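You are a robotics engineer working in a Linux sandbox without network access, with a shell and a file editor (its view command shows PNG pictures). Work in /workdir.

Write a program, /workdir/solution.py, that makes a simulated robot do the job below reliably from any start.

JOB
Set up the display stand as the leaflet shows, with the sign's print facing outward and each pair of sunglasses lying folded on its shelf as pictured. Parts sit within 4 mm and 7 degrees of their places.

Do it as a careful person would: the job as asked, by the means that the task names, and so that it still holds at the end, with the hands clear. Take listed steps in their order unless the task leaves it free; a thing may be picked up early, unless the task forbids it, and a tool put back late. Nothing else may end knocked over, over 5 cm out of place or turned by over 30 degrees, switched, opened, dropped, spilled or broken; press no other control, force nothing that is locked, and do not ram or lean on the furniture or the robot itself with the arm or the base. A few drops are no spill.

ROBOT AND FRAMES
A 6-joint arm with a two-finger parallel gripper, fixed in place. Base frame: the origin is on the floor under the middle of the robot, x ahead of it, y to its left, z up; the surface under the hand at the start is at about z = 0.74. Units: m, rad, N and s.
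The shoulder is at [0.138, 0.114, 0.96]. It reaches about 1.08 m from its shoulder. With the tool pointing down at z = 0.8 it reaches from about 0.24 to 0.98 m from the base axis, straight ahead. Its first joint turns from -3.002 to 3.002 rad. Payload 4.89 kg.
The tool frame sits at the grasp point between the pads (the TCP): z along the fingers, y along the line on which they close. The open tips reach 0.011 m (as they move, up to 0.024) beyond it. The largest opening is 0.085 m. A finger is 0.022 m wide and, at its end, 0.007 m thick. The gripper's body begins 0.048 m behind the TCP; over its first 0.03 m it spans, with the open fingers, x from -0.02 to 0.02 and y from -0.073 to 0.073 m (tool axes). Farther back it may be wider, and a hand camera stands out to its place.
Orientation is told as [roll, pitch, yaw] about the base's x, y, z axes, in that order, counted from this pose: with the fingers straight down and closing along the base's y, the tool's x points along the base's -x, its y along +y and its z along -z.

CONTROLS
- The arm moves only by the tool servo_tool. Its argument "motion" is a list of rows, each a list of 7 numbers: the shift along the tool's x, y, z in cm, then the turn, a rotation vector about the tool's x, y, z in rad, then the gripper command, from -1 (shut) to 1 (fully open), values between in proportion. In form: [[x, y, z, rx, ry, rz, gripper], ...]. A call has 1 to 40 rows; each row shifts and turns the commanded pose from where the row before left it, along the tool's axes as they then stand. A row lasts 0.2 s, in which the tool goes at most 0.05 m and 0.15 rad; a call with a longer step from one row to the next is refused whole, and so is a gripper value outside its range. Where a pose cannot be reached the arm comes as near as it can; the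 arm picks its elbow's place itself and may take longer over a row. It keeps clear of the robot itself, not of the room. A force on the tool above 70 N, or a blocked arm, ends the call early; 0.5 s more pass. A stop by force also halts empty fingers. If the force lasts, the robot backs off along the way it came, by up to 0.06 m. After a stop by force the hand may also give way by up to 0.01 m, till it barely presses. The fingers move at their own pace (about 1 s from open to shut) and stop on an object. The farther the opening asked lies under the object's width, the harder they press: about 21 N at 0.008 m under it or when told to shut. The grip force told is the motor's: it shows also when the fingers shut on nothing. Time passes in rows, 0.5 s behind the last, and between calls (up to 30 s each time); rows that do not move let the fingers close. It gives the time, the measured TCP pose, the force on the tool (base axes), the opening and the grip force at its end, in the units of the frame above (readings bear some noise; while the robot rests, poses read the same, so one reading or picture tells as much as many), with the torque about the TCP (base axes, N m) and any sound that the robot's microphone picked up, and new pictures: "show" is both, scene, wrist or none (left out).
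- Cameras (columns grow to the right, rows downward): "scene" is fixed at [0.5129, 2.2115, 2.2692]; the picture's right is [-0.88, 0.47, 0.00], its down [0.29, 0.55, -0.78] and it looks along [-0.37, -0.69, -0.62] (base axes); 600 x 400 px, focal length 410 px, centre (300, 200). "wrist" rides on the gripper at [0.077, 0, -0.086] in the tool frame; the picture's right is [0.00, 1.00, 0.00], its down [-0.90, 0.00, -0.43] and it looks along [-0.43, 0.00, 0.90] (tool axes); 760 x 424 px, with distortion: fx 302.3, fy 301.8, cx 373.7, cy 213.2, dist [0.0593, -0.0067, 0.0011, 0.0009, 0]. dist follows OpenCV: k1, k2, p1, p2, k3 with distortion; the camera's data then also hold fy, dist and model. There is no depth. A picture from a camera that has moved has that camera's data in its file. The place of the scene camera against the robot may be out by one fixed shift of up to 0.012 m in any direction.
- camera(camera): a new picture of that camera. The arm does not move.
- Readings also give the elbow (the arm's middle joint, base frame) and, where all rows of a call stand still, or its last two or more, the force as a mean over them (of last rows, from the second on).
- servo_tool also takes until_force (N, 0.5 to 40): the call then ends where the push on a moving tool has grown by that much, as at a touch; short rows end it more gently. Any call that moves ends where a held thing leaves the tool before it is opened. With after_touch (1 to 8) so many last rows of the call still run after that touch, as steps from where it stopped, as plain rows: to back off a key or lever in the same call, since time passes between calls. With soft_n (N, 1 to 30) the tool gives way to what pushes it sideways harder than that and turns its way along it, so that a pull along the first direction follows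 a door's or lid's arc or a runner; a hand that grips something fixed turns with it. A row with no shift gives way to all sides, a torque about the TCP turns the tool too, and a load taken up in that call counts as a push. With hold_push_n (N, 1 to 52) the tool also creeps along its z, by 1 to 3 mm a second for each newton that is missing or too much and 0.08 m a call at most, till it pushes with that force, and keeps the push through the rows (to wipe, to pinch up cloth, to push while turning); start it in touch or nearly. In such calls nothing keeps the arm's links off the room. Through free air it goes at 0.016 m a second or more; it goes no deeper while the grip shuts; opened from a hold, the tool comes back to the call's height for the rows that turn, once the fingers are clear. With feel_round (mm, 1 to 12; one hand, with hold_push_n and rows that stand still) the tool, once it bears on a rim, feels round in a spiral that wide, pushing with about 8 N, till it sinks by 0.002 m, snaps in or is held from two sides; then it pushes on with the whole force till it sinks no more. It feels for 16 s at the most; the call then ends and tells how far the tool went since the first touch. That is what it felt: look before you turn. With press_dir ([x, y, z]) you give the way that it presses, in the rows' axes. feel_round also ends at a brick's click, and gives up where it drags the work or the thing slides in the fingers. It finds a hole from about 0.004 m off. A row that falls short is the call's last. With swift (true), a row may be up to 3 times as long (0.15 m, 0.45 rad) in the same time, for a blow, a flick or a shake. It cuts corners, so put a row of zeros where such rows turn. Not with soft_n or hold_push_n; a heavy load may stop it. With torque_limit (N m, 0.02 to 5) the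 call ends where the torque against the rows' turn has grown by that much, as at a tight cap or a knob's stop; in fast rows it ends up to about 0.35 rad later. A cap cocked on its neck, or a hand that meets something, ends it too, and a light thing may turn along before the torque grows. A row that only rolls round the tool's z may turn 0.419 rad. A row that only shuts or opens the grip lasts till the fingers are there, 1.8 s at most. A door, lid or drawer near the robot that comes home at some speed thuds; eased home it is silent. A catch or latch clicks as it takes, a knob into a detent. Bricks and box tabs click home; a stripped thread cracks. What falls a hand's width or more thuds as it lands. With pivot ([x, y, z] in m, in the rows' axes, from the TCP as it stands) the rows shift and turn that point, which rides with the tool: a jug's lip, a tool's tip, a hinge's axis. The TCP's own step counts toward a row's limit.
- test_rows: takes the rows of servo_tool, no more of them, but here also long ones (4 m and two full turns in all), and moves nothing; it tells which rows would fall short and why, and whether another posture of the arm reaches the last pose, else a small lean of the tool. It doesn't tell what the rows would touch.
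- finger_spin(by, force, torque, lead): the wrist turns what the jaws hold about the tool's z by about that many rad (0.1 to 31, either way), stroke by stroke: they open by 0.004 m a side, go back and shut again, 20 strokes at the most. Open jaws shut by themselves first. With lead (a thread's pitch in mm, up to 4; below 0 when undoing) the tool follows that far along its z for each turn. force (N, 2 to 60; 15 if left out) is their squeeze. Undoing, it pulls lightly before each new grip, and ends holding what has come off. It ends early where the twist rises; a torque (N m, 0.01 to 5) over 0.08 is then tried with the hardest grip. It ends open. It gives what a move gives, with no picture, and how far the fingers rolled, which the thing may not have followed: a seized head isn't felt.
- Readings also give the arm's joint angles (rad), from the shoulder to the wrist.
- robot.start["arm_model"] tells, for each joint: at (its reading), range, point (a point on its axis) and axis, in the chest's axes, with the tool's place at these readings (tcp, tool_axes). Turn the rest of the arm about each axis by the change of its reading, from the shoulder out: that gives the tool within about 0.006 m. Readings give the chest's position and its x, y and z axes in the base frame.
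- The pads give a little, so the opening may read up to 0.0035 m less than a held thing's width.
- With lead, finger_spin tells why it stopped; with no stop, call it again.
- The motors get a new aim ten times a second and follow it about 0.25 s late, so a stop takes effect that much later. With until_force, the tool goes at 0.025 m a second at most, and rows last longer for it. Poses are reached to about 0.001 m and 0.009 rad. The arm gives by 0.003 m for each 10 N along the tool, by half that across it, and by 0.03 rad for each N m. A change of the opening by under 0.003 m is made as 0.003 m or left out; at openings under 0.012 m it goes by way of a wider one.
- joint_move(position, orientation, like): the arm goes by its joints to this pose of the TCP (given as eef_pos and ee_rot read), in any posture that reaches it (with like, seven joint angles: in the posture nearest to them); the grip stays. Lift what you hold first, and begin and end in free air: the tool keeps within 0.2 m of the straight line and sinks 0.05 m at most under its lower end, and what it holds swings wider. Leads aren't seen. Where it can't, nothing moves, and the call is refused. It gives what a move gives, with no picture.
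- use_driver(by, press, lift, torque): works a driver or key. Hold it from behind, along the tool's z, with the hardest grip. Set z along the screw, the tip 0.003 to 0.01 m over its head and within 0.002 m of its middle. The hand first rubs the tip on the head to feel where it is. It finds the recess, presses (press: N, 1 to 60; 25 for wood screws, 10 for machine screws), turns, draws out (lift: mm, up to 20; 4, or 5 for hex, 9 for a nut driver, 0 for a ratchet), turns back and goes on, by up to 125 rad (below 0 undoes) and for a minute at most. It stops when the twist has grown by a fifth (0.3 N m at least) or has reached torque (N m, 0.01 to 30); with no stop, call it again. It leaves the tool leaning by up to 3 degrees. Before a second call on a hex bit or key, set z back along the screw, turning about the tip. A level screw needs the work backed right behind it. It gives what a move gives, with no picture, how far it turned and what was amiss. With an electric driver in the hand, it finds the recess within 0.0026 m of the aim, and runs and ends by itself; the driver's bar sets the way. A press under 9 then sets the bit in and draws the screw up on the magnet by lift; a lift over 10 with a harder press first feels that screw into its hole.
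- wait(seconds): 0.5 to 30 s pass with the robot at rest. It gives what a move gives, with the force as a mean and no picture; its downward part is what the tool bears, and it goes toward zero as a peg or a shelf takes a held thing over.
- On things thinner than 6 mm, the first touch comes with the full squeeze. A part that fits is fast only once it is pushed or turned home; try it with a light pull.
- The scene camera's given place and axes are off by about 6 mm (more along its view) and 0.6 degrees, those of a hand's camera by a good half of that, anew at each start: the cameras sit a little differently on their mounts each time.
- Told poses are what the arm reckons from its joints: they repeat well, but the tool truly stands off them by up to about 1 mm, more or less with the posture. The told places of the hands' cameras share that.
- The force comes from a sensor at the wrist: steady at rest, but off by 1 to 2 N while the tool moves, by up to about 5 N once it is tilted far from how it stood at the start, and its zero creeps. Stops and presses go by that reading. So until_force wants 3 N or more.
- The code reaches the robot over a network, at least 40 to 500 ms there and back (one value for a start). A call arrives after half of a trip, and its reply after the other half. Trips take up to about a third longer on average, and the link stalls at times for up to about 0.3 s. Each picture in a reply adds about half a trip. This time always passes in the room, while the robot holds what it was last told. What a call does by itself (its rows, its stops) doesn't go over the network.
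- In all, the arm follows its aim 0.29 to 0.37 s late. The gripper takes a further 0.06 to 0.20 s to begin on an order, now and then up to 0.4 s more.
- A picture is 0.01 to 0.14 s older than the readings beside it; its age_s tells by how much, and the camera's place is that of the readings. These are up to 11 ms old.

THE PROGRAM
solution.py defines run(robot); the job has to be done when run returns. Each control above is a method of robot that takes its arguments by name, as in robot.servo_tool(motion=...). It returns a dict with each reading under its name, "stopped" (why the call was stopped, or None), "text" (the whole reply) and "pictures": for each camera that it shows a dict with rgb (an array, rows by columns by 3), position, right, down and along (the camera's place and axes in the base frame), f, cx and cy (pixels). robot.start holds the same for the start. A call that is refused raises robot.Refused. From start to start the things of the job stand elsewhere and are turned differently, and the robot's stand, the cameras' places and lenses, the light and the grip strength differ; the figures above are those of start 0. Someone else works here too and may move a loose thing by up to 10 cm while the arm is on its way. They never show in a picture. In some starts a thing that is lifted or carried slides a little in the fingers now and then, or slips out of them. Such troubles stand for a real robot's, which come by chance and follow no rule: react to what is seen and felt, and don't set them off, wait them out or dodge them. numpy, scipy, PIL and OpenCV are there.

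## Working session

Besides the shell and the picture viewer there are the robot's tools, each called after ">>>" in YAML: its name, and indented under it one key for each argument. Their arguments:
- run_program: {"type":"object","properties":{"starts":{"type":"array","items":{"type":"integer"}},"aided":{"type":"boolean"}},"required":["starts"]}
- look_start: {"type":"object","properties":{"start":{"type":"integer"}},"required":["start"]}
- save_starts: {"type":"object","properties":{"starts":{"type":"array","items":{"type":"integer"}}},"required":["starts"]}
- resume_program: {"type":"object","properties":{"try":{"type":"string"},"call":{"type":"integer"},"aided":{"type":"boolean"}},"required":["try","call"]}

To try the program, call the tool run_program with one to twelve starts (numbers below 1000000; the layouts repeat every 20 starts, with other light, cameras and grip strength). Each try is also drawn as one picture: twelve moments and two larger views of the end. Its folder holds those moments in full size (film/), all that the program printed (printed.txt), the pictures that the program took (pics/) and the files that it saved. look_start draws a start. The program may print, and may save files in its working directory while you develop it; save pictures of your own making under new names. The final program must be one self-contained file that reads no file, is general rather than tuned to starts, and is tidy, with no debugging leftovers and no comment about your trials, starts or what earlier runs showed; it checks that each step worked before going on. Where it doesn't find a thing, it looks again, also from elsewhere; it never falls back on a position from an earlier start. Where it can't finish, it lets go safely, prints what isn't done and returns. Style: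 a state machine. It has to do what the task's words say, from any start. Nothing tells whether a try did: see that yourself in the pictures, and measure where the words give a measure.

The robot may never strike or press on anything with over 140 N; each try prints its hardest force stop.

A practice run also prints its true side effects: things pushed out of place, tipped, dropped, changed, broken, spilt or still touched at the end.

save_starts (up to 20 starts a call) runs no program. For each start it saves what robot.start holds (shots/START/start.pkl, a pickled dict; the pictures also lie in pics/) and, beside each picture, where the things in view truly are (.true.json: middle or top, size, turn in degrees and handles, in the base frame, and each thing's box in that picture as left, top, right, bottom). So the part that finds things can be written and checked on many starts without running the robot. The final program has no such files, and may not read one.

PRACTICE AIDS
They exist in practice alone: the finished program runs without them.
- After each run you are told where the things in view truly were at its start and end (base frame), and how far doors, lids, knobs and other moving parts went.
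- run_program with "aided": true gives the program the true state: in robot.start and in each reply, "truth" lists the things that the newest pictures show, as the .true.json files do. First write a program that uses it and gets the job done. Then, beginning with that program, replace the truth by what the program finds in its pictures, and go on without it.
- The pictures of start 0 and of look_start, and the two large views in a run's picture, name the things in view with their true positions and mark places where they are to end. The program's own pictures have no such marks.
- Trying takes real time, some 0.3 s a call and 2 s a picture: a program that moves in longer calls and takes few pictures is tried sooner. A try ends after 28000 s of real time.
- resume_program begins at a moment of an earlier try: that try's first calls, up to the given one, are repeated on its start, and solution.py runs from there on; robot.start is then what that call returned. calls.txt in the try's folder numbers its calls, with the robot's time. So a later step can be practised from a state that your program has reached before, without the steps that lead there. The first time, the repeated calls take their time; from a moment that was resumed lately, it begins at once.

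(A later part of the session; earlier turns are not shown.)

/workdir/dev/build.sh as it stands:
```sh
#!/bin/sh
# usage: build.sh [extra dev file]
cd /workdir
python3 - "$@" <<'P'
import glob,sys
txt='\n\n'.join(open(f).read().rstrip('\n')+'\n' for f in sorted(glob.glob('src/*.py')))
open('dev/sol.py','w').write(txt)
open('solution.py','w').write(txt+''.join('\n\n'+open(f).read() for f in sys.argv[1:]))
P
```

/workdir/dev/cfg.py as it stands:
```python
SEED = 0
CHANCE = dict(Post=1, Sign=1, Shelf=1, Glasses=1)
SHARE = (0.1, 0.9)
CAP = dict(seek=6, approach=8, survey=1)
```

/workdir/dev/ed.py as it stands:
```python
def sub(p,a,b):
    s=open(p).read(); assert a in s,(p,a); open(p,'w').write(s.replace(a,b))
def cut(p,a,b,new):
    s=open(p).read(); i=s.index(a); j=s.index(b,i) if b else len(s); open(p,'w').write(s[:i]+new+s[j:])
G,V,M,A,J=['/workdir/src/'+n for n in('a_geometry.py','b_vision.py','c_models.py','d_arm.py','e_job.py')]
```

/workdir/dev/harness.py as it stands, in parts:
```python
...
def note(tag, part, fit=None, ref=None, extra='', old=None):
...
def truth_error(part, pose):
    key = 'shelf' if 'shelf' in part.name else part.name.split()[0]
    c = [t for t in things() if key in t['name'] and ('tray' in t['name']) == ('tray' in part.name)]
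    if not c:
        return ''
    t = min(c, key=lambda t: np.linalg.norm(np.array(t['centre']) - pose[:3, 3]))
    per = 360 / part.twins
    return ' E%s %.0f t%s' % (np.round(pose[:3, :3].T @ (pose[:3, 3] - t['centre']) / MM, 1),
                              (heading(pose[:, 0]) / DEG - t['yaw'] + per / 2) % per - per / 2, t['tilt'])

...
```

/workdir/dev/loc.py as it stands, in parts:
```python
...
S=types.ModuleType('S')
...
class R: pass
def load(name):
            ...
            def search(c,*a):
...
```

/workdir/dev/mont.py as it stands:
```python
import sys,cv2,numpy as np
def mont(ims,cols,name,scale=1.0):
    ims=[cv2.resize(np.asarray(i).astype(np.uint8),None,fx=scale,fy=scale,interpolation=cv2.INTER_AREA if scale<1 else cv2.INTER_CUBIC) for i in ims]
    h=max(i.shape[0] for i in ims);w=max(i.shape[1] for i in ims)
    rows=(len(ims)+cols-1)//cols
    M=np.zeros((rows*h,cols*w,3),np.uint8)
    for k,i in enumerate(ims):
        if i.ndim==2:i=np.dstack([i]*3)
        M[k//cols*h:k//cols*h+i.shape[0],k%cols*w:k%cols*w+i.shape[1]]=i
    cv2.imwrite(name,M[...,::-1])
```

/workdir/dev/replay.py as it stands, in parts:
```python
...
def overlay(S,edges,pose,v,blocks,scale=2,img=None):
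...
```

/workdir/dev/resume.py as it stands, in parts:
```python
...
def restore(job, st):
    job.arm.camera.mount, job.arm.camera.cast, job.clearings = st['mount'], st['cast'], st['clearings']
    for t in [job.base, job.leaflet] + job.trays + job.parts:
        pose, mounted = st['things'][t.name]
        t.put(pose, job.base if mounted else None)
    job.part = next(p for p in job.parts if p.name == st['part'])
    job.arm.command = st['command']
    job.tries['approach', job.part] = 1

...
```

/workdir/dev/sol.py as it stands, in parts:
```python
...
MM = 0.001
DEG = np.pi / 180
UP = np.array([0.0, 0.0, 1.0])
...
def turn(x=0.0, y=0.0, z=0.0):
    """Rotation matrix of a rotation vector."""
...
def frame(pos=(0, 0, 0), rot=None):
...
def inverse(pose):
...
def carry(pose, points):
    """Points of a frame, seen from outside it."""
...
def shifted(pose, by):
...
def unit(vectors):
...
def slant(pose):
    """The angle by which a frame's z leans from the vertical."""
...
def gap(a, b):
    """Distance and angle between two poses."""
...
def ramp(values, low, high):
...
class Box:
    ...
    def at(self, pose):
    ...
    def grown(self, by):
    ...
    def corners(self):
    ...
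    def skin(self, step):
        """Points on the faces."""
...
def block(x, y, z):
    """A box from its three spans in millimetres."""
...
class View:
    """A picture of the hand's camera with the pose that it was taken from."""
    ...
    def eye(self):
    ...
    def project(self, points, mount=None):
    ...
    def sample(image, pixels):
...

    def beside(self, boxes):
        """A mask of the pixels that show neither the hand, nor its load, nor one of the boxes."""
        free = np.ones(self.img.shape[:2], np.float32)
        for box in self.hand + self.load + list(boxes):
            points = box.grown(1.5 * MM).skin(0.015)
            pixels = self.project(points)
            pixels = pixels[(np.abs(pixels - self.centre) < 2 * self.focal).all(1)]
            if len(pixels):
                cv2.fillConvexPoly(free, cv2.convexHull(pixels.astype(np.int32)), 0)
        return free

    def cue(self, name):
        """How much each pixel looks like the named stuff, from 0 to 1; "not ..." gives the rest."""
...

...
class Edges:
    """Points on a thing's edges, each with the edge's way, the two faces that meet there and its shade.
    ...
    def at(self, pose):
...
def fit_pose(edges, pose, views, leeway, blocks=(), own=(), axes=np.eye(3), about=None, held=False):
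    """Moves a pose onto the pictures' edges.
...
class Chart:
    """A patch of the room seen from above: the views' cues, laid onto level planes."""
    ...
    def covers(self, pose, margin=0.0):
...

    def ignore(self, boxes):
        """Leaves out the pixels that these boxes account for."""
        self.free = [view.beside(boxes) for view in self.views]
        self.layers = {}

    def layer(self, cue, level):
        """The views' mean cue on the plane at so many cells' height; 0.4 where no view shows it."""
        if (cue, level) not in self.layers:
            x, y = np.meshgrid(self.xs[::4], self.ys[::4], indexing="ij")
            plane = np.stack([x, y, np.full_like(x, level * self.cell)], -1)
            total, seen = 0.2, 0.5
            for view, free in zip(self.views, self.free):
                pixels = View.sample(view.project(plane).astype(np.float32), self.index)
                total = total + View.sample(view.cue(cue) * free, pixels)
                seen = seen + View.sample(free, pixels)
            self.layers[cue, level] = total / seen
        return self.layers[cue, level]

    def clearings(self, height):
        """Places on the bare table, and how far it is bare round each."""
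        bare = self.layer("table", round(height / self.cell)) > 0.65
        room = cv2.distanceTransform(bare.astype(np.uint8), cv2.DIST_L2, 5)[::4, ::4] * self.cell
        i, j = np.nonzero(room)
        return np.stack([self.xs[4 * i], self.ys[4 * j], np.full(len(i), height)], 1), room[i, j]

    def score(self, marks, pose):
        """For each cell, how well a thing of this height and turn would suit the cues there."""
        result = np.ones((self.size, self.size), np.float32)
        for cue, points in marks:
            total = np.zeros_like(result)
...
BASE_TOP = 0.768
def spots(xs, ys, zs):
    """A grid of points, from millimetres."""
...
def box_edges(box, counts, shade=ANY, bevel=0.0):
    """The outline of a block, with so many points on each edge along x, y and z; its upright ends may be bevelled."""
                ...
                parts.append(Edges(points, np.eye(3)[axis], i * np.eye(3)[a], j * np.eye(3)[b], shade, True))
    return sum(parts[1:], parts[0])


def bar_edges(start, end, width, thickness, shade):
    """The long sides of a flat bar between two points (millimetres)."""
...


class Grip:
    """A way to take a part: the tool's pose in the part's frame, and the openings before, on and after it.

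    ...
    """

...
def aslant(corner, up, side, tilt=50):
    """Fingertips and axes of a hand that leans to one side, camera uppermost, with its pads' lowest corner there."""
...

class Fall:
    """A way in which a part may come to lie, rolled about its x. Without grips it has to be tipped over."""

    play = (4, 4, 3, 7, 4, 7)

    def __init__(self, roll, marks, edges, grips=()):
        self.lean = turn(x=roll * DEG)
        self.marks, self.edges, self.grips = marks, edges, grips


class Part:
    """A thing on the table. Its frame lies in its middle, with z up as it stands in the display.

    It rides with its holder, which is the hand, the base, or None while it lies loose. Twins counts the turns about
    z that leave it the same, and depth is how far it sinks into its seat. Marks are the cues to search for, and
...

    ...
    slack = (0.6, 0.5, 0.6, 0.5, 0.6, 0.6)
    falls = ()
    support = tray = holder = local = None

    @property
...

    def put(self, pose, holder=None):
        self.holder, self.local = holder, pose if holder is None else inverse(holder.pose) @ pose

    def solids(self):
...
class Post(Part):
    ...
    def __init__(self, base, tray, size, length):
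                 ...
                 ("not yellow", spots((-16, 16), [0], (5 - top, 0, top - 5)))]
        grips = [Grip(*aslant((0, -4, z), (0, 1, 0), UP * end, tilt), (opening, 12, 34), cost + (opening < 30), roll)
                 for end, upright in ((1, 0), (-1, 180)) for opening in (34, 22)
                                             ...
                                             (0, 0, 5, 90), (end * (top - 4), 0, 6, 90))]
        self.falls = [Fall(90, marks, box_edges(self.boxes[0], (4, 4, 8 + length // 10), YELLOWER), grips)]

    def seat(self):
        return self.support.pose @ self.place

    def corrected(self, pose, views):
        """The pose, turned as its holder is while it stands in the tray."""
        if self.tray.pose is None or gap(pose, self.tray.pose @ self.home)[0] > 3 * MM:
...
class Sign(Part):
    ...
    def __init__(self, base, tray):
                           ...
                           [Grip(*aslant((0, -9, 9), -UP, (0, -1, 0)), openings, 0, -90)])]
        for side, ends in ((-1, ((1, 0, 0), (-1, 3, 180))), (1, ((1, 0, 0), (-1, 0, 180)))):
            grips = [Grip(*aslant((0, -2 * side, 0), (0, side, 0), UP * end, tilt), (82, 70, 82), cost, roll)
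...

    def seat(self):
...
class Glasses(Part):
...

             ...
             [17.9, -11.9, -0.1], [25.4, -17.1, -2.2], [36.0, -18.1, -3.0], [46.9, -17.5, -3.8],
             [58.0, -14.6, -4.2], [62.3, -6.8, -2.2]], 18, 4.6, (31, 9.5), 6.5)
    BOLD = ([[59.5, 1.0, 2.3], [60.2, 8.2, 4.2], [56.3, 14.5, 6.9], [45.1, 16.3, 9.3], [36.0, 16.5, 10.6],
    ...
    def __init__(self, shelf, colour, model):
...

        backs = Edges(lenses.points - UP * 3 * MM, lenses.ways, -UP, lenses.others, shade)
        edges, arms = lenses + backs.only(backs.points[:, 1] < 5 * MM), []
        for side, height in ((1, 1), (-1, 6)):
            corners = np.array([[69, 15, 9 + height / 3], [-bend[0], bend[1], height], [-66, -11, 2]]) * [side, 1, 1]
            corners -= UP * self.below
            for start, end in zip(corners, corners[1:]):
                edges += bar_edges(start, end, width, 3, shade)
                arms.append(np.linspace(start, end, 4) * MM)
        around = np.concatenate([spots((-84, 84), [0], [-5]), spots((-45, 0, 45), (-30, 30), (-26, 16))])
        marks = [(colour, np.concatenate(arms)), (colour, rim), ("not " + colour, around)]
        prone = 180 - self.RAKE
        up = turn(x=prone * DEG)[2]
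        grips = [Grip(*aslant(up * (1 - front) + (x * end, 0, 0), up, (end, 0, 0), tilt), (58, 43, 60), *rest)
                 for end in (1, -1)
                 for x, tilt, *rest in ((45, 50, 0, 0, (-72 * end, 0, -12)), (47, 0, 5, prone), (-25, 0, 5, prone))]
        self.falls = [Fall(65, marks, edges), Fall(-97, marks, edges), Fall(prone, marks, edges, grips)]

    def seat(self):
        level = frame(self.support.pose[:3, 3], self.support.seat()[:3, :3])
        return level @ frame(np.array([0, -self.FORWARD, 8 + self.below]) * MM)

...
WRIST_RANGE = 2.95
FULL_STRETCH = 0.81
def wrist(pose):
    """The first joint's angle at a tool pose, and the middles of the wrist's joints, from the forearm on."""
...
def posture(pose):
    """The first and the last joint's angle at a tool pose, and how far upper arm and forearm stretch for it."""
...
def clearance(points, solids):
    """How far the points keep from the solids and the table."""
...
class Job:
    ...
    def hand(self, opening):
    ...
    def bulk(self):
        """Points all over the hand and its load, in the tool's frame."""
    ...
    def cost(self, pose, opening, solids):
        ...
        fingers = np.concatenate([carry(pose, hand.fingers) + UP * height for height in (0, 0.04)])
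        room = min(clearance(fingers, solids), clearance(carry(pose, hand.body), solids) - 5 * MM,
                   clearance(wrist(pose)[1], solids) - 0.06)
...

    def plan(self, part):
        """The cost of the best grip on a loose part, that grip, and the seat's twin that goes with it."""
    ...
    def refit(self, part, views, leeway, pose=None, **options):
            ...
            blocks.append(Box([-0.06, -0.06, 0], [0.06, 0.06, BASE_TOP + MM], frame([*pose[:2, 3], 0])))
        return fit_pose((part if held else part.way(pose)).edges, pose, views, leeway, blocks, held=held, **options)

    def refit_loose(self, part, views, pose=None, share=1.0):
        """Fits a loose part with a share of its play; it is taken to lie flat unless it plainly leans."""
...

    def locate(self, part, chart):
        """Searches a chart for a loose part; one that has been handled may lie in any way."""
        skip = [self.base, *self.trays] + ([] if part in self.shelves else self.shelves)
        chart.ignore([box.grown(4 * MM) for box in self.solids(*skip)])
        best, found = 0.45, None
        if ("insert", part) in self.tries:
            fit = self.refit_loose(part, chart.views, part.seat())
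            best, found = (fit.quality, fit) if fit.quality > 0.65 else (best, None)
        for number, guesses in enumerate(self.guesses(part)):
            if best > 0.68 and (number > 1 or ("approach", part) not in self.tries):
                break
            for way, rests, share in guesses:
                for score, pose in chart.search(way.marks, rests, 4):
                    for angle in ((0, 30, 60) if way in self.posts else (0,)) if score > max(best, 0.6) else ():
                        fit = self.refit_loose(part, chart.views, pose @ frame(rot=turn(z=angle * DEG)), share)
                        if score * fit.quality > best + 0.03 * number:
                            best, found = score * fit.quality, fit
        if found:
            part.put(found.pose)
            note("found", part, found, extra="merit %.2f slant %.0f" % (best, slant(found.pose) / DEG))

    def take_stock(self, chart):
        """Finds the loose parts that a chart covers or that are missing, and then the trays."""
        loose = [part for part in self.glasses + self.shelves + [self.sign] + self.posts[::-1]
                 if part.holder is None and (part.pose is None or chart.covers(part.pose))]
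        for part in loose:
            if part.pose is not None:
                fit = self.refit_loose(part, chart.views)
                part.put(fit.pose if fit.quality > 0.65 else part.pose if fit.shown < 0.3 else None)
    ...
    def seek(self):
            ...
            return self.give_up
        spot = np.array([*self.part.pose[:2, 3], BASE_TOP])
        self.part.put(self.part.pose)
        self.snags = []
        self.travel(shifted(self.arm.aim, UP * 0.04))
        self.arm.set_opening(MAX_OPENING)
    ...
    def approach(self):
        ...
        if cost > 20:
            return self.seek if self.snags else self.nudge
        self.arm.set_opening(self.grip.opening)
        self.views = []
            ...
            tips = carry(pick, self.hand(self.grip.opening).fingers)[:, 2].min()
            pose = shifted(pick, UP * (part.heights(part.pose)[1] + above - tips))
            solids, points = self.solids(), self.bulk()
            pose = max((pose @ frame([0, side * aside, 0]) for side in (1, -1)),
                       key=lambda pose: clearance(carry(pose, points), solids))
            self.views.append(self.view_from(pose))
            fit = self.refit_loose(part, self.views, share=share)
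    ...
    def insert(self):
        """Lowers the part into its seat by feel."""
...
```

```bash
cd /workdir && sed -i "s/if key in t\['name'\] and (/if key in t['name'] and 'yaw' in t and (/" dev/harness.py && V=1 python3 dev/loc.py 017_start1_373 | cut -c1-200; python3 dev/crop.py 017_start1 0.589,-0.414,0.75 0.1 377 379 381 383
```

```text
  search [(0.52, [0.633, -0.458, 0.763]), (0.52, [0.591, -0.479, 0.763]), (0.51, [0.633, -0.431, 0.763]), (0.51, [0.621, -0.476, 0.763])]
  search [(0.53, [0.627, -0.467, 0.761]), (0.51, [0.609, -0.47, 0.761]), (0.51, [0.597, -0.404, 0.761]), (0.51, [0.636, -0.449, 0.761])]
  search [(0.56, [0.579, -0.41, 0.769]), (0.54, [0.588, -0.431, 0.769]), (0.53, [0.57, -0.488, 0.769]), (0.52, [0.597, -0.41, 0.783])]
  search [(0.6, [0.573, -0.416, 0.764]), (0.57, [0.585, -0.398, 0.764]), (0.55, [0.57, -0.434, 0.764]), (0.55, [0.573, -0.455, 0.764])]
   fit [ 0.571 -0.415  0.769] up [-0.054 -0.996  0.067] q0.29 s1.00  E[ -9.3 -23.7  17.5] 179 t161
  search [(0.64, [0.588, -0.416, 0.748]), (0.56, [0.558, -0.488, 0.748]), (0.55, [0.588, -0.479, 0.748]), (0.55, [0.579, -0.398, 0.762])]
   fit [ 0.587 -0.413  0.745] up [-0.014  0.381 -0.924] q0.66 s1.00  E[-0.7  2.3 -0.5] 0 t161
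  search [(0.54, [0.579, -0.413, 0.795]), (0.53, [0.591, -0.389, 0.77]), (0.52, [0.627, -0.467, 0.765]), (0.52, [0.57, -0.467, 0.77])]
  search [(0.6, [0.579, -0.401, 0.764]), (0.57, [0.573, -0.419, 0.789]), (0.55, [0.591, -0.419, 0.768]), (0.54, [0.558, -0.467, 0.809])]
  search [(0.59, [0.576, -0.413, 0.764]), (0.58, [0.594, -0.407, 0.768]), (0.58, [0.567, -0.431, 0.764]), (0.55, [0.576, -0.395, 0.793])]
  search [(0.64, [0.588, -0.413, 0.752]), (0.56, [0.57, -0.413, 0.756]), (0.55, [0.57, -0.431, 0.76]), (0.54, [0.579, -0.395, 0.777])]
   fit [ 0.587 -0.413  0.745] up [-0.015  0.375 -0.927] q0.67 s1.00  E[-0.7  2.4 -0.6] 0 t161
  search [(0.67, [0.561, -0.425, 0.776]), (0.66, [0.594, -0.374, 0.776]), (0.65, [0.552, -0.227, 0.776]), (0.65, [0.57, -0.443, 0.776])]
   fit [ 0.559 -0.422  0.776] up [0. 0. 1.] q0.44 s0.57  E[-204.7  244.7   26.8] 155 t87
   fit [ 0.591 -0.375  0.776] up [0. 0. 1.] q0.19 s0.64  E[ 322.2 -165.3   27. ] -42 t87
   fit [ 0.556 -0.233  0.776] up [ 0.  0. -1.] q0.45 s0.52  E[ 21.  399.8 -26.9] 39 t87
   fit [ 0.574 -0.437  0.776] up [ 0.  0. -1.] q0.32 s0.60  E[211.5 256.  -26.9] -28 t87
  search [(0.67, [0.561, -0.428, 0.774]), (0.66, [0.552, -0.218, 0.774]), (0.66, [0.594, -0.374, 0.774]), (0.66, [0.576, -0.449, 0.774])]
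   fit [ 0.558 -0.425  0.772] up [ 0.  0. -1.] q0.41 s0.57  E[201.9 246.2 -23.2] -25 t87
   fit [ 0.556 -0.221  0.774] up [ 0.  0. -1.] q0.44 s0.15  E[ 15.7 407.5 -25. ] 41 t87
   fit [ 0.594 -0.371  0.776] up [0. 0. 1.] q0.23 s0.59  E[ 324.6 -170.1   26.5] -41 t87
   fit [ 0.579 -0.451  0.774] up [0. 0. 1.] q0.36 s0.53  E[-137.1 -305.8   25.1] 33 t87
  search [(0.67, [0.561, -0.428, 0.774]), (0.66, [0.552, -0.218, 0.774]), (0.66, [0.594, -0.374, 0.774]), (0.66, [0.576, -0.449, 0.774])]
   fit [ 0.56  -0.43   0.774] up [-0.003  0.143  0.99 ] q0.49 s1.00  E[-194.1  254.1  -12.6] 156 t87
   fit [ 0.557 -0.221  0.776] up [-0.067  0.242 -0.968] q0.43 s0.91  E[ 42.  401.2  69.3] 37 t87
   fit [ 0.594 -0.376  0.771] up [-0.035 -0.146  0.989] q0.30 s1.00  E[ 292.5 -218.9    0.2] -33 t87
   fit [ 0.575 -0.451  0.778] up [0.105 0.139 0.985] q0.39 s1.00  E[ 39.9 328.8 -21.5] -165 t87
  search [(0.61, [0.57, -0.455, 0.746]), (0.6, [0.591, -0.452, 0.746]), (0.6, [0.564, -0.431, 0.771]), (0.6, [0.435, -0.176, 0.878])]
   fit [ 0.574 -0.46   0.746] up [ 0.194 -0.975  0.107] q0.31 s1.00  E[-164.8  -60.2 -278.1] 38 t87
  search [(0.61, [0.57, -0.455, 0.746]), (0.6, [0.591, -0.452, 0.746]), (0.6, [0.564, -0.431, 0.771]), (0.6, [0.435, -0.176, 0.878])]
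   fit [ 0.574 -0.46   0.746] up [ 0.194 -0.975  0.107] q0.31 s1.00  E[-164.8  -60.2 -278.1] 38 t87
  search [(0.72, [0.561, -0.434, 0.774]), (0.71, [0.555, -0.218, 0.774]), (0.7, [0.57, -0.413, 0.774]), (0.68, [0.594, -0.377, 0.774])]
   fit [ 0.556 -0.443  0.771] up [0.    0.208 0.978] q0.52 s0.60  E[-191.5  246.7  -29.5] 153 t87
   fit [ 0.55  -0.213  0.776] up [ 0.021  0.207 -0.978] q0.56 s0.63  E[ 39.5 403.   58.3] 39 t87
   fit [ 0.565 -0.428  0.771] up [-0.04   0.204  0.978] q0.45 s0.57  E[-205.3  248.4  -38.1] 154 t87
   fit [ 0.596 -0.371  0.773] up [-0.024 -0.207  0.978] q0.18 s0.77  E[ 296.3 -219.9  -14.4] -32 t87
  search [(0.72, [0.561, -0.434, 0.774]), (0.71, [0.555, -0.218, 0.774]), (0.7, [0.57, -0.413, 0.774]), (0.68, [0.594, -0.377, 0.774])]
   fit [ 0.56  -0.431  0.774] up [-0.021  0.143  0.989] q0.52 s1.00  E[-193.   254.3  -15.7] 156 t87
   fit [ 0.556 -0.22   0.776] up [-0.049  0.243 -0.969] q0.43 s0.90  E[ 40.  401.3  70.7] 38 t87
   fit [ 0.57  -0.414  0.763] up [ 0.018 -0.207  0.978] q0.56 s1.00  E[ 170.6 -280.7  -48. ] -15 t87
   fit [ 0.593 -0.372  0.778] up [ 0.066 -0.333  0.941] q0.31 s1.00  E[ 327.1 -158.6  -48.2] -42 t87
  search [(0.66, [0.573, -0.437, 0.767]), (0.62, [0.567, -0.458, 0.765]), (0.62, [0.6, -0.365, 0.767]), (0.61, [0.576, -0.413, 0.79])]
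   fit [ 0.584 -0.441  0.763] up [-0.555 -0.822  0.129] q0.44 s1.00  E[ 188.9 -102.9  265.3] -125 t87
   fit [ 0.569 -0.456  0.756] up [-0.106  0.823  0.558] q0.38 s1.00  E[  57.2  190.2 -256.9] -161 t87
   fit [ 0.604 -0.37   0.763] up [-0.767 -0.609  0.204] q0.29 s1.00  E[ 201.3 -191.3  254.7] -98 t87
   fit [ 0.581 -0.409  0.782] up [-0.027  0.659  0.752] q0.24 s1.00  E[-198.8  229.2 -163.9] 161 t87
  search [(0.66, [0.573, -0.437, 0.767]), (0.62, [0.567, -0.458, 0.765]), (0.62, [0.6, -0.365, 0.767]), (0.61, [0.576, -0.413, 0.79])]
   fit [ 0.584 -0.441  0.763] up [-0.555 -0.822  0.129] q0.44 s1.00  E[ 188.9 -102.9  265.2] -125 t87
   fit [ 0.569 -0.456  0.756] up [-0.106  0.823  0.558] q0.38 s1.00  E[  57.2  190.1 -257. ] -161 t87
   fit [ 0.604 -0.37   0.763] up [-0.767 -0.609  0.204] q0.29 s1.00  E[ 201.3 -191.5  254.5] -98 t87
   fit [ 0.581 -0.409  0.782] up [-0.027  0.659  0.752] q0.24 s1.00  E[-198.8  229.2 -163.9] 161 t87
017_start1_373 yellow sunglasses 7s NOT FOUND
```

View /workdir/dev/a.png

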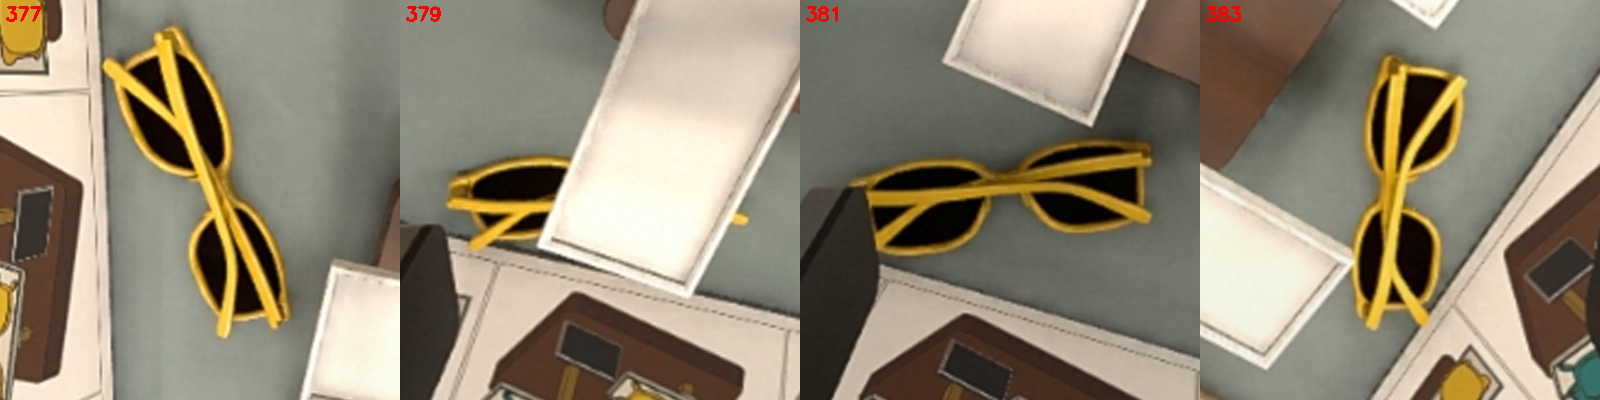

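```bash
cd /workdir && cat > /tmp/e4.py <<'E'
import sys; sys.path.insert(0,'dev')
from ed import *
cut(V,'    def beside(self, boxes):','    def cue(self','''    def cover(self, boxes):
        """For each pixel, the height up to which it is accounted for by the hand or by one of (height, box)."""
        heights = np.zeros(self.img.shape[:2], np.float32)
        for height, box in sorted(boxes, key=lambda pair: pair[0]) + [(2, box) for box in self.hand + self.load]:
            pixels = self.project(box.grown(2 * MM).skin(0.015))
            pixels = pixels[(np.abs(pixels - self.centre) < 2 * self.focal).all(1)]
            if len(pixels):
                cv2.fillConvexPoly(heights, cv2.convexHull(pixels.astype(np.int32)), float(height))
        return heights

''')
cut(V,'    def ignore(self, boxes):','    def clearings','''    def ignore(self, boxes):
        """Leaves out the pixels that boxes account for, each of (height, box) on the planes under its height."""
        self.hidden = [view.cover(boxes) for view in self.views]
        self.layers = {}

    def blend(self, cue, pixels, heights):
        """The mean cue at some points, given by their pixels in each view; 0.4 where no view shows them."""
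        total, seen = 0.2, 0.5
        for view, hidden, where in zip(self.views, self.hidden, pixels):
            free = View.sample(2 - hidden, where) > 2 - heights - 4 * MM
            total, seen = total + View.sample(view.cue(cue), where) * free, seen + free
        return np.float32(total / seen)

    def layer(self, cue, level):
        """The cue on the plane at so many cells' height."""
        if (cue, level) not in self.layers:
            x, y = np.meshgrid(self.xs[::4], self.ys[::4], indexing="ij")
            plane = np.stack([x, y, np.full_like(x, level * self.cell)], -1)
            pixels = (View.sample(view.project(plane).astype(np.float32), self.index) for view in self.views)
            self.layers[cue, level] = self.blend(cue, pixels, level * self.cell)
        return self.layers[cue, level]

    def rate(self, marks, pose):
        """How well a thing in this pose suits the cues."""
        posed = [(cue, carry(pose, points)[None]) for cue, points in marks]
        rates = [self.blend(cue, [view.project(points) for view in self.views], points[..., 2]) for cue, points in posed]
        return np.prod([rate.mean() for rate in rates]) ** (1 / len(marks))

''')
sub(M,'''    support = tray = holder = local = None
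''','''    support = tray = holder = local = last = None
''')
sub(M,'''        self.holder, self.local = holder, pose if holder is None else inverse(holder.pose) @ pose
''','''        """Notes where the part is; None if that is not known."""
        self.holder, self.local = holder, pose if holder is None else inverse(holder.pose) @ pose
        self.last = self.last if pose is None else pose
''')
cut(M,'''        grips = [Grip(*aslant((0, -4, z)''','''        self.falls = [Fall(90, marks''','''        grips = [Grip(*aslant((0, y, z * end), (0, 1, 0), UP * end, tilt), (opening, 12, 34), cost + more, roll)
                 for end, upright in ((1, 0), (-1, 180))
                 for y, opening, more in ((-4, 34, 0), (-4, 22, 0.5), (-1, 34, 1), (-1, 22, 1.5))
                 for z, tilt, cost, roll in ((0, 50, 0, upright), (top / 2, 50, 1, upright),
                                             (0, 0, 5, 90), (top - 4, 0, 6, 90))]
''')
cut(M,'''        for side, ends in ((-1, ((1, 0, 0)''','''    def seat(self):
        return self.support.pose @ self.place

    def corrected(self, pose, views):
        """The pose, or that half''','''        for side in (-1, 1):
            up, roll = np.array([0, side, 0]), 90 * side
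            grips = [Grip(*aslant(-2 * up + UP * z * end, up, UP * end), (78, 70, 82), cost + abs(z) / 15, lands)
                     for end, cost, lands in ((1, 0, 0), (-1, 3 * (side < 0), 180)) for z in (0, 15)]
            grips += [Grip(*aslant(-2 * up + along * offset, up, along, 0), (width + 8, width, width + 12), 5, roll)
                      for along, width in ((UP, 70), (-UP, 70), (np.eye(3)[0], 62), (-np.eye(3)[0], 62))
                      for offset in (-10, 11, 32)]
            self.falls.append(Fall(roll, marks, self.edges, grips))

''')
cut(J,'''        room = min(clearance(fingers, solids), clearance(carry(pose, hand.body)''','''    def plan(self''','''        room = min(clearance(fingers, solids), clearance(carry(pose, hand.body), solids) - 5 * MM)
        _, twist, stretch = posture(pose)
        lean = np.pi - slant(pose)
        beyond = (abs(twist) > WRIST_RANGE - 0.5 * lean or stretch > FULL_STRETCH or lean > 68 * DEG
                  or clearance(wrist(pose)[1], solids) < 0.06)
        return np.interp(room / MM, (-30, -8, 0, 5), (40, 20, 3, 0)) + 0.2 * abs(twist) + 50 * beyond

''')
cut(J,'''    def locate(self, part, chart):''','''    def take_stock''','''    def locate(self, part, chart):
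        """Searches a chart for a loose part, which is likelier near its last place and may lie in any way."""
        alike = [box for other in self.parts if type(other) is type(part) in (Post, Shelf) for box in other.solids()]
        chart.ignore([(box.corners()[:, 2].max(), box) for box in self.solids()] + [(2, box.grown(2 * MM)) for box in alike])

        def merit(fit):
            far = 0 if part.last is None else ramp(gap(fit.pose, part.last)[0], 0.12, 0.4)
            within = np.linalg.norm(fit.pose[:2, 3]) < 1.02
            return chart.rate(part.way(fit.pose).marks, fit.pose) * fit.quality * (1 - 0.25 * far) * within

        best, found = 0.45, None
        if ("insert", part) in self.tries:
            fit = self.refit_loose(part, chart.views, part.seat())
            best, found = (fit.quality, fit) if fit.quality > 0.65 else (best, None)
        for number, guesses in enumerate(self.guesses(part)):
            if best > 0.68 and (number > 1 or ("approach", part) not in self.tries):
                break
            for way, rests, share in guesses:
                for score, pose in chart.search(way.marks, rests, 4):
                    for angle in ((0, 30, 60) if way in self.posts else (0,)) if score > max(best - 0.1, 0.52) else ():
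                        fit = self.refit_loose(part, chart.views, pose @ frame(rot=turn(z=angle * DEG)), share)
                        if merit(fit) > best + 0.015 * number:
                            best, found = merit(fit), fit
        if found:
            part.put(found.pose)
            note("found", part, found, extra="merit %.2f slant %.0f" % (best, slant(found.pose) / DEG))

''')
sub(J,'if part.holder is None and (part.pose is None or chart.covers(part.pose))]','if part.holder is None and (part.last is None or chart.covers(part.last))]')
sub(J,'''        spot = np.array([*self.part.pose[:2, 3], BASE_TOP])
        self.part.put(self.part.pose)
        self.snags = []
''','''        spot = np.array([*self.part.last[:2, 3], BASE_TOP])
        self.snags = []
''')
sub(J,'''            pose = shifted(pick, UP * (part.heights(part.pose)[1] + above - tips))
            solids, points = self.solids(), self.bulk()
            pose = max((pose @ frame([0, side * aside, 0]) for side in (1, -1)),
                       key=lambda pose: clearance(carry(pose, points), solids))
''','''            lift, solids, points = part.heights(part.pose)[1] + above - tips, self.solids(), self.bulk()
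            poses = [pick @ frame([0, side, -lift]) for side in (aside, -aside)] if aside else [shifted(pick, UP * lift)]
            pose = max(poses, key=lambda pose: clearance(carry(pose, points), solids))
''')
sub(J,'''            return self.seek if self.snags else self.nudge
''','''            return self.seek if self.grip else self.nudge
''')
E
python3 /tmp/e4.py && dev/build.sh dev/harness.py dev/cfg.py dev/drop.py && sed -i "s/        pose, mounted = st\['things'\]\[t.name\]/        pose, mounted = st['things'][t.name]\n        t.last = frame([9, 9, 9]) if t in job.parts else None/" dev/resume.py && python3 dev/loc.py $(ls dev/states | sed 's/.pkl//') | cut -c1-200
```

```text
017_start1_178 tall post 2s  tall post q0.88 s0.77 at [ 0.527 -0.308  0.828] yaw 43.3 E[-0.   1.1 -0.4] 7 t0 merit 0.69 slant 0
    plan 0.0 (None, np.float64(0.044), 'tilt 0') 0.1s
017_start1_224 sign 10s  sign     q0.96 s0.84 at [ 0.246 -0.485  0.749] yaw 87.2 E[0.6 0.3 0.4] 0 t87 merit 0.67 slant 86
    plan 7.0 (90, np.float64(0.078), 'tilt 4') 0.5s
017_start1_289 shelf for the short post 2s  sh-short  q0.98 s1.00 at [ 0.635 -0.059  0.757] yaw 43.9 E[0.4 0.3 0.8] -0 t0 merit 0.87 slant 0
    plan 6.6 (None, np.float64(0.056), 'tilt 0') 0.4s
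017_start1_331 shelf for the tall post 3s  sh-tall p q0.90 s1.00 at [ 0.677 -0.199  0.756] yaw -15.6 E[-1.   1.3  0.3] 0 t12 merit 0.80 slant 12
    plan 1.0 (None, np.float64(0.056), 'tilt 12') 0.4s
017_start1_373 yellow sunglasses 7s  yellow su q0.66 s1.00 at [ 0.588 -0.413  0.745] yaw -112.7 E[-0.7  2.3 -0.5] 0 t161 merit 0.48 slant 158
    plan 25.4 (161, np.float64(0.058), 'tilt 4') 0.1s
017_start1_41 short post 3s  short pos q0.86 s0.50 at [ 0.698 -0.021  0.77 ] yaw 41.2 E[ 0.5  1.2 -0.1] -2 t0 merit 0.65 slant 0
    plan 0.2 (None, np.float64(0.044), 'tilt 0') 0.1s
017_start1_411 pink sunglasses 2s  pink sung q0.99 s1.00 at [ 0.262 -0.408  0.763] yaw -159.4 E[-1.1 -1.1  0.2] -0 t1 merit 0.88 slant 0
    plan 1.1 (None, np.float64(0.06), 'tilt 0') 0.1s
017_start1_86 medium post 2s  medium po q0.94 s1.00 at [ 0.704 -0.059  0.77 ] yaw 135.8 E[ 1.5  0.1 -0.2] 8 t90 merit 0.69 slant 90
    plan 3.2 (0, np.float64(0.034), 'tilt 50') 0.3s
```

View /workdir/dev/a.png

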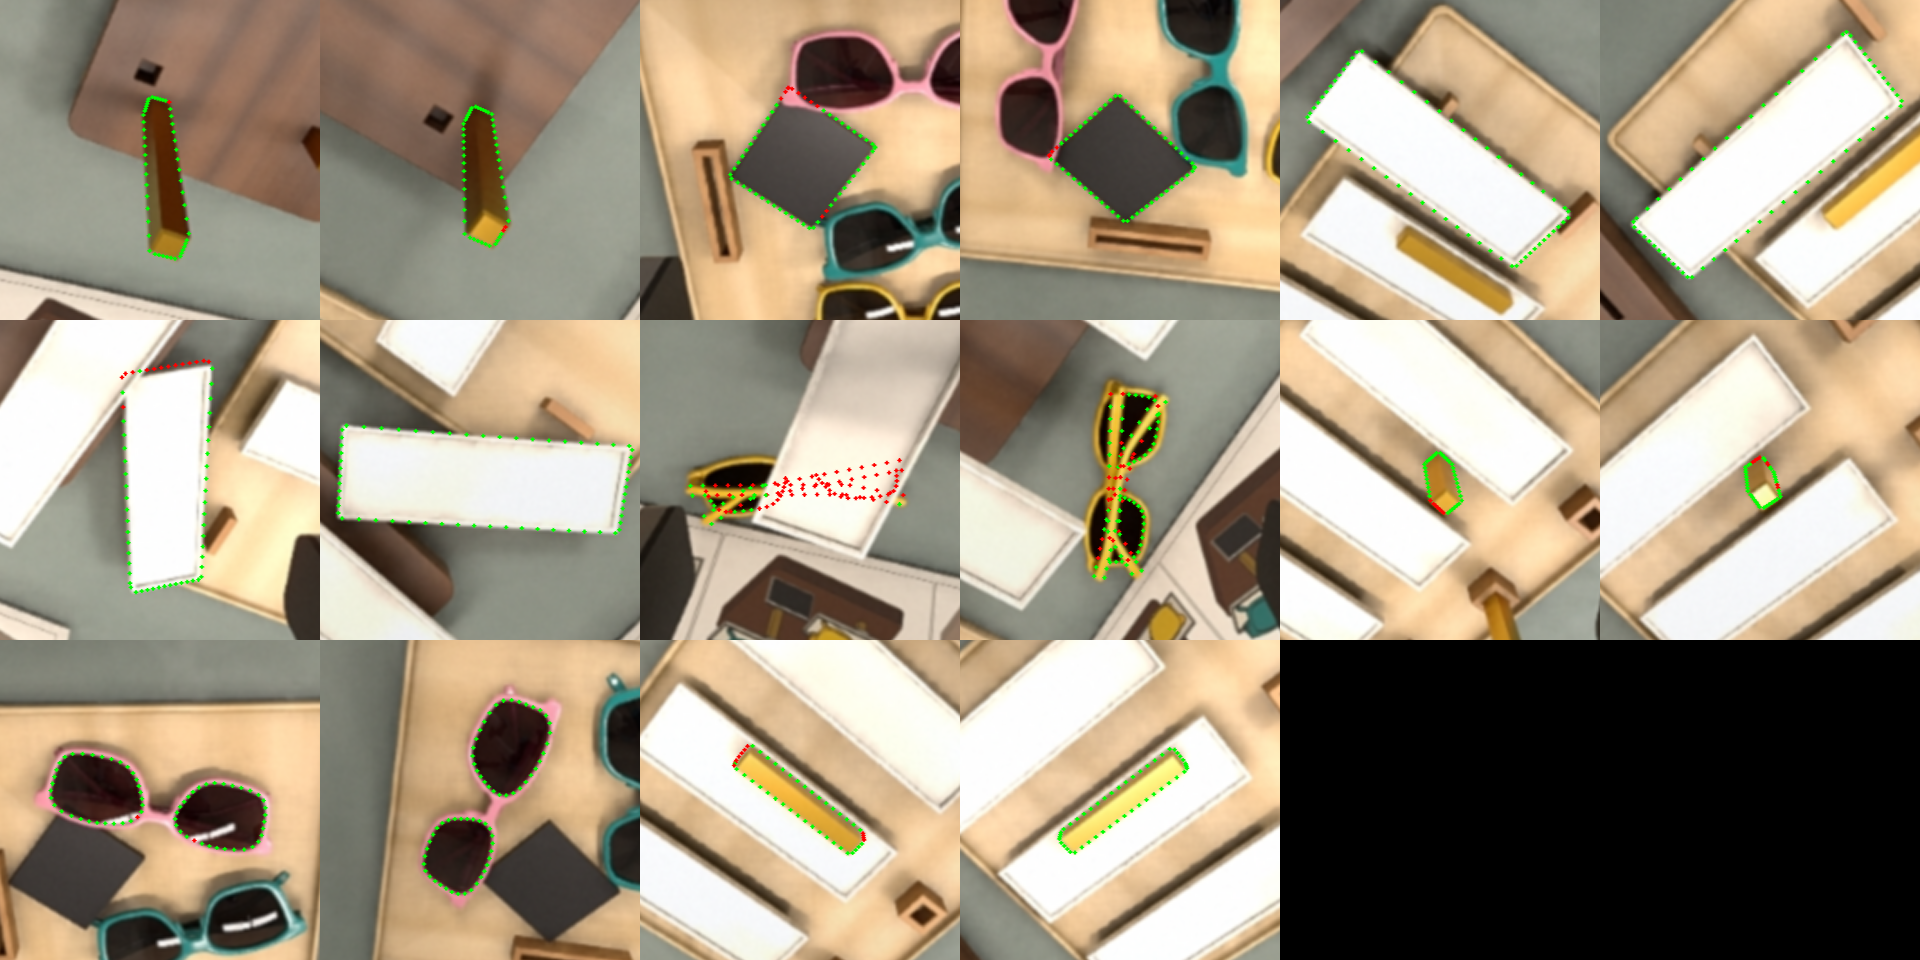

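```bash
cd /workdir && cat > dev/t_prone.py <<'E'
from loc import *
job,views,st=load('017_start1_373');part=job.part
part.put(None);job.take_stock(S.Chart(views,np.array([.58,-.41,.768]),0.1,3*S.MM))
e=part.way(part.pose).edges;ims=[]
for v in (views[0],views[2],views[3]):
    u=v.project(part.pose[:3,3]);sc=4.5
    im=overlay(S,e,part.pose,v,job.solids(part,job.leaflet),sc);im=cv2.copyMakeBorder(im,300,300,300,300,0);x,y=(u*sc).astype(int)
    ims.append(im[y:y+600,x:x+600].copy())
mont(ims,3,'/workdir/dev/a.png')
E
python3 dev/t_prone.py
```

```text
(no output)
```

View /workdir/dev/a.png

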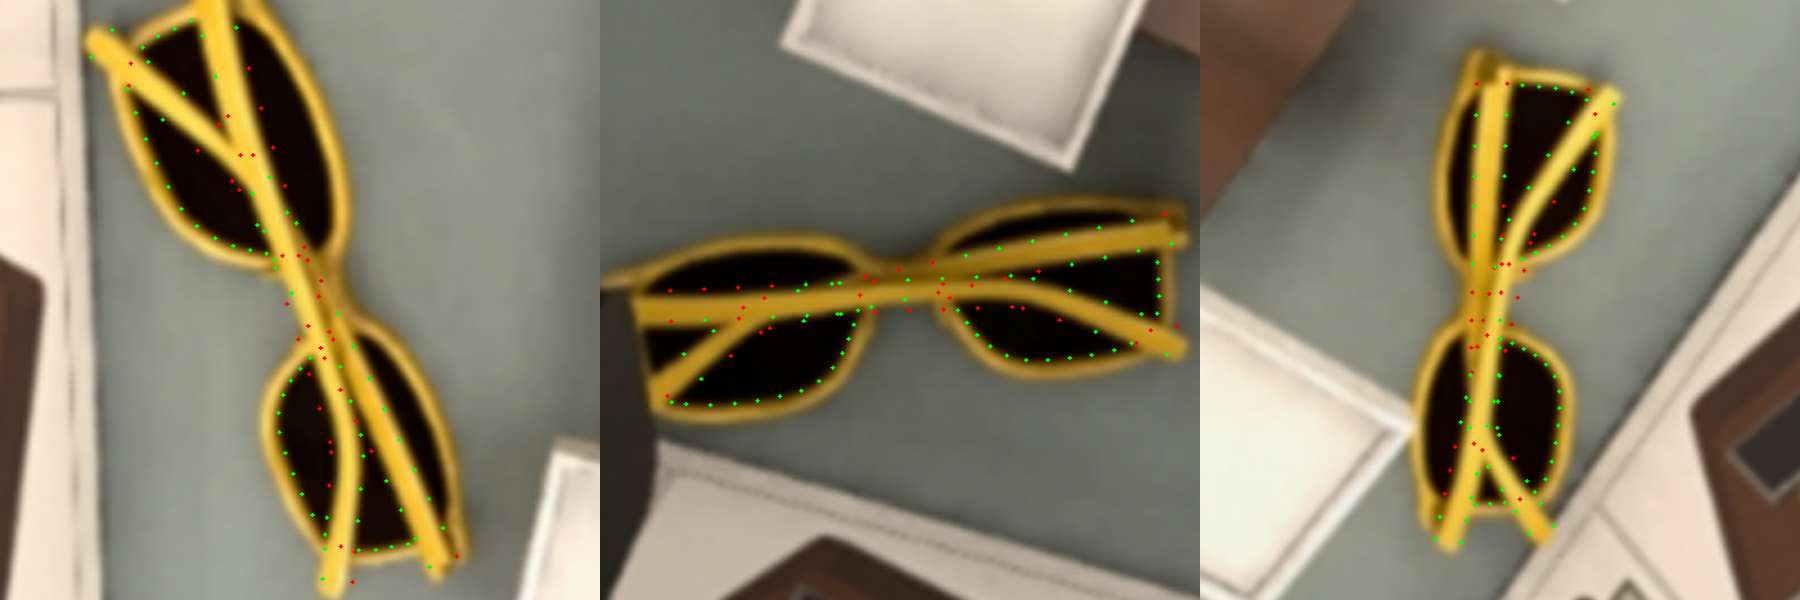

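```bash
cd /workdir && cat > /tmp/e5.py <<'E'
import sys; sys.path.insert(0,'dev')
from ed import *
cut(M,'def bar_edges','class Grip:','''def bar(start, end, width, thickness):
    """A flat bar between two points (millimetres)."""
    way, length = unit(end - start), np.linalg.norm(end - start)
    across = unit(np.cross(UP, way))
    pose = frame(start * MM, np.stack([way, across, np.cross(way, across)], 1))
    return block((0, length), (-width / 2, width / 2), (-thickness / 2, thickness / 2)).at(pose)


''')
sub(M,'''    return sum(parts[1:], parts[0])
''','''    return sum(parts[1:], parts[0]).at(box.pose)
''')
cut(M,'class Fall:','class Part:','''class Fall:
    """A way in which a part may come to lie, rolled about its x. Without grips it has to be tipped over.

    Screens are the boxes with which the part hides its own edges.
    """

    play = (4, 4, 3, 7, 4, 7)

    def __init__(self, roll, marks, edges, grips=(), screens=()):
        self.lean = turn(x=roll * DEG)
        self.marks, self.edges, self.grips, self.screens = marks, edges, grips, screens


''')
sub(M,'''    falls = ()
''','''    falls = screens = ()
''')
cut(M,'''        backs = Edges(lenses.points''','''    def seat(self):
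        level''','''        backs = Edges(lenses.points - UP * 3 * MM, lenses.ways, -UP, lenses.others, shade)
        arms = []
        for side, height in ((1, 1), (-1, 6)):
            corners = np.array([[69, 15, 9 + height / 3], [-bend[0], bend[1], height], [-66, -11, 2]])
            corners = corners * [side, 1, 1] - UP * self.below
            arms += [bar(start, end, width, 3) for start, end in zip(corners, corners[1:])]
        edges = sum((box_edges(arm, (round(arm.high[0] / 0.008), 0, 0), shade) for arm in arms), lenses + backs)
        along = np.concatenate([carry(arm.pose, np.linspace(0, arm.high * [1, 0, 0], 4)) for arm in arms])
        around = np.concatenate([spots((-84, 84), [0], [-5]), spots((-45, 0, 45), (-30, 30), (-26, 16))])
        marks = [(colour, along), (colour, rim), ("not " + colour, around)]
        prone = 180 - self.RAKE
        up = turn(x=prone * DEG)[2]
        grips = [Grip(*aslant(up * (1 - front) + (x * end, 0, 0), up, (end, 0, 0), tilt), (opening, 43, 60), *rest)
                 for end in (1, -1) for opening, more in ((58, 0), (50, 1))
                 for x, tilt, *rest in ((45, 50, more, 0, (-72 * end, 0, -12)), (47, 0, 5 + more, prone),
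                                        (-25, 0, 5 + more, prone))]
        self.falls = [Fall(65, marks, edges), Fall(-97, marks, edges),
                      Fall(prone, marks, backs, grips, [arm.grown(1.5 * MM) for arm in arms])]

''')
sub(M,'18, 4.6, (31, 9.5), 6.5)','18, 4.6, (31, 9.5), 5.5)')
sub(J,'''        return fit_pose((part if held else part.way(pose)).edges, pose, views, leeway, blocks, held=held, **options)
''','''        way = part if held else part.way(pose)
        return fit_pose(way.edges, pose, views, leeway, blocks, way.screens, held=held, **options)
''')
E
python3 /tmp/e5.py && dev/build.sh dev/harness.py && python3 dev/loc.py 017_start1_373 | cut -c1-200
cat > dev/rs.sh <<'E'
#!/bin/sh
# usage: rs.sh STATE - builds the resume variant
cd /workdir; echo "STATE = '/workdir/dev/states/$1.pkl'" > dev/cfg_state.py; dev/build.sh dev/harness.py dev/cfg_state.py dev/resume.py
E
chmod +x dev/rs.sh; dev/rs.sh 017_start1_86; sed -n 84,88p runs/017_start1/calls.txt | cut -c1-100
```

```text
017_start1_373 yellow sunglasses 4s  yellow su q0.99 s0.70 at [ 0.588 -0.413  0.744] yaw -113.1 E[-0.8  1.   0.3] -0 t161 merit 0.72 slant 155
    plan 24.9 (161, np.float64(0.058), 'tilt 6') 0.1s
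84 189.2 s servo_tool
85 190.5 s servo_tool
86 192.0 s servo_tool
87 193.9 s servo_tool
88 196.2 s servo_tool
```

>>> resume_program:
  try: "017_start1"
  call: 86
  aided: true

```text
start 1: the program ran to its end; ended at 332 s after 57 calls; force stops 0; side effects: none; picture: runs/018_start1/film.png
truly, at the start (base frame, m): walnut display base middle [0.521, -0.223, 0.754], turned 126.0 degrees; short brass post middle [0.734, 0.069, 0.77], turned -134.0 degrees; white display shelf middle [0.647, -0.02, 0.756], turned -134.0 degrees; yellow sunglasses middle [0.363, -0.536, 0.763], turned -145.0 degrees; medium brass post middle [0.794, 0.011, 0.787], turned -134.0 degrees; white display shelf middle [0.707, -0.078, 0.756], turned -134.0 degrees; teal sunglasses middle [0.317, -0.469, 0.765], turned -145.0 degrees; tall brass post middle [0.853, -0.046, 0.805], turned -134.0 degrees; white display shelf middle [0.766, -0.136, 0.756], turned -134.0 degrees; pink sunglasses middle [0.268, -0.4, 0.763], turned -145.0 degrees; black name sign middle [0.216, -0.538, 0.776], turned 125.0 degrees; post tray middle [0.727, -0.057, 0.751], turned -134.0 degrees; display leaflet middle [0.693, -0.513, 0.873], turned -137.0 degrees
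truly, at the end (base frame, m): walnut display base middle [0.521, -0.223, 0.754], turned 126.0 degrees; white display shelf middle [0.647, -0.02, 0.756], turned -134.0 degrees; yellow sunglasses middle [0.363, -0.536, 0.763], turned -145.0 degrees; medium brass post middle [0.485, -0.18, 0.79], turned -53.0 degrees; white display shelf middle [0.706, -0.078, 0.756], turned -134.0 degrees; teal sunglasses middle [0.317, -0.469, 0.765], turned -145.0 degrees; tall brass post middle [0.853, -0.046, 0.805], turned -134.0 degrees; white display shelf middle [0.766, -0.136, 0.756], turned -134.0 degrees; pink sunglasses middle [0.268, -0.4, 0.763], turned -145.0 degrees; black name sign middle [0.216, -0.538, 0.776], turned 125.0 degrees; post tray middle [0.728, -0.056, 0.751], turned -134.0 degrees; pink sunglasses inner arm middle [0.277, -0.406, 0.752], turned to -0.0 degrees (shut 0.0, open 86.0); pink sunglasses outer arm middle [0.271, -0.41, 0.748], turned to 0.7 degrees (shut 0.0, open 86.0); teal sunglasses inner arm middle [0.328, -0.473, 0.752], turned to -0.0 degrees (shut 0.0, open 86.0); teal sunglasses outer arm middle [0.316, -0.481, 0.748], turned to -0.0 degrees (shut 0.0, open 86.0); brown sample box right lid wing middle [0.538, -0.275, 0.531], turned to 0.0 degrees (shut 90.0, open 0.0)
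truly, parts that move: yellow sunglasses outer arm turns from 0 (shut) to 86 (open) degrees: 0.7 at the start, 0.7 to 0.7 on the way, 0.7 at the end; brown sample box right lid wing turns from 90 (shut) to 0 (open) degrees: 0 at the start, 0 to 0 on the way, 0 at the end; brown sample box right side turns from 90 (shut) to 0 (open) degrees: 0 at the start, 0 to 0 on the way, 0 at the end; brown sample box back wall turns from 90 (shut) to 0 (open) degrees: -0 at the start, -0 to -0 on the way, -0 at the end; brown sample box lid turns from 90 (shut) to 0 (open) degrees: 0 at the start, 0 to 0 on the way, 0 at the end; teal sunglasses outer arm turns from 0 (shut) to 86 (open) degrees: -0 at the start, -0 to -0 on the way, -0 at the end; teal sunglasses inner arm turns from 0 (shut) to 86 (open) degrees: -0 at the start, -0 to -0 on the way, -0 at the end; yellow sunglasses inner arm turns from 0 (shut) to 86 (open) degrees: -0 at the start, -0 to -0 on the way, -0 at the end
```

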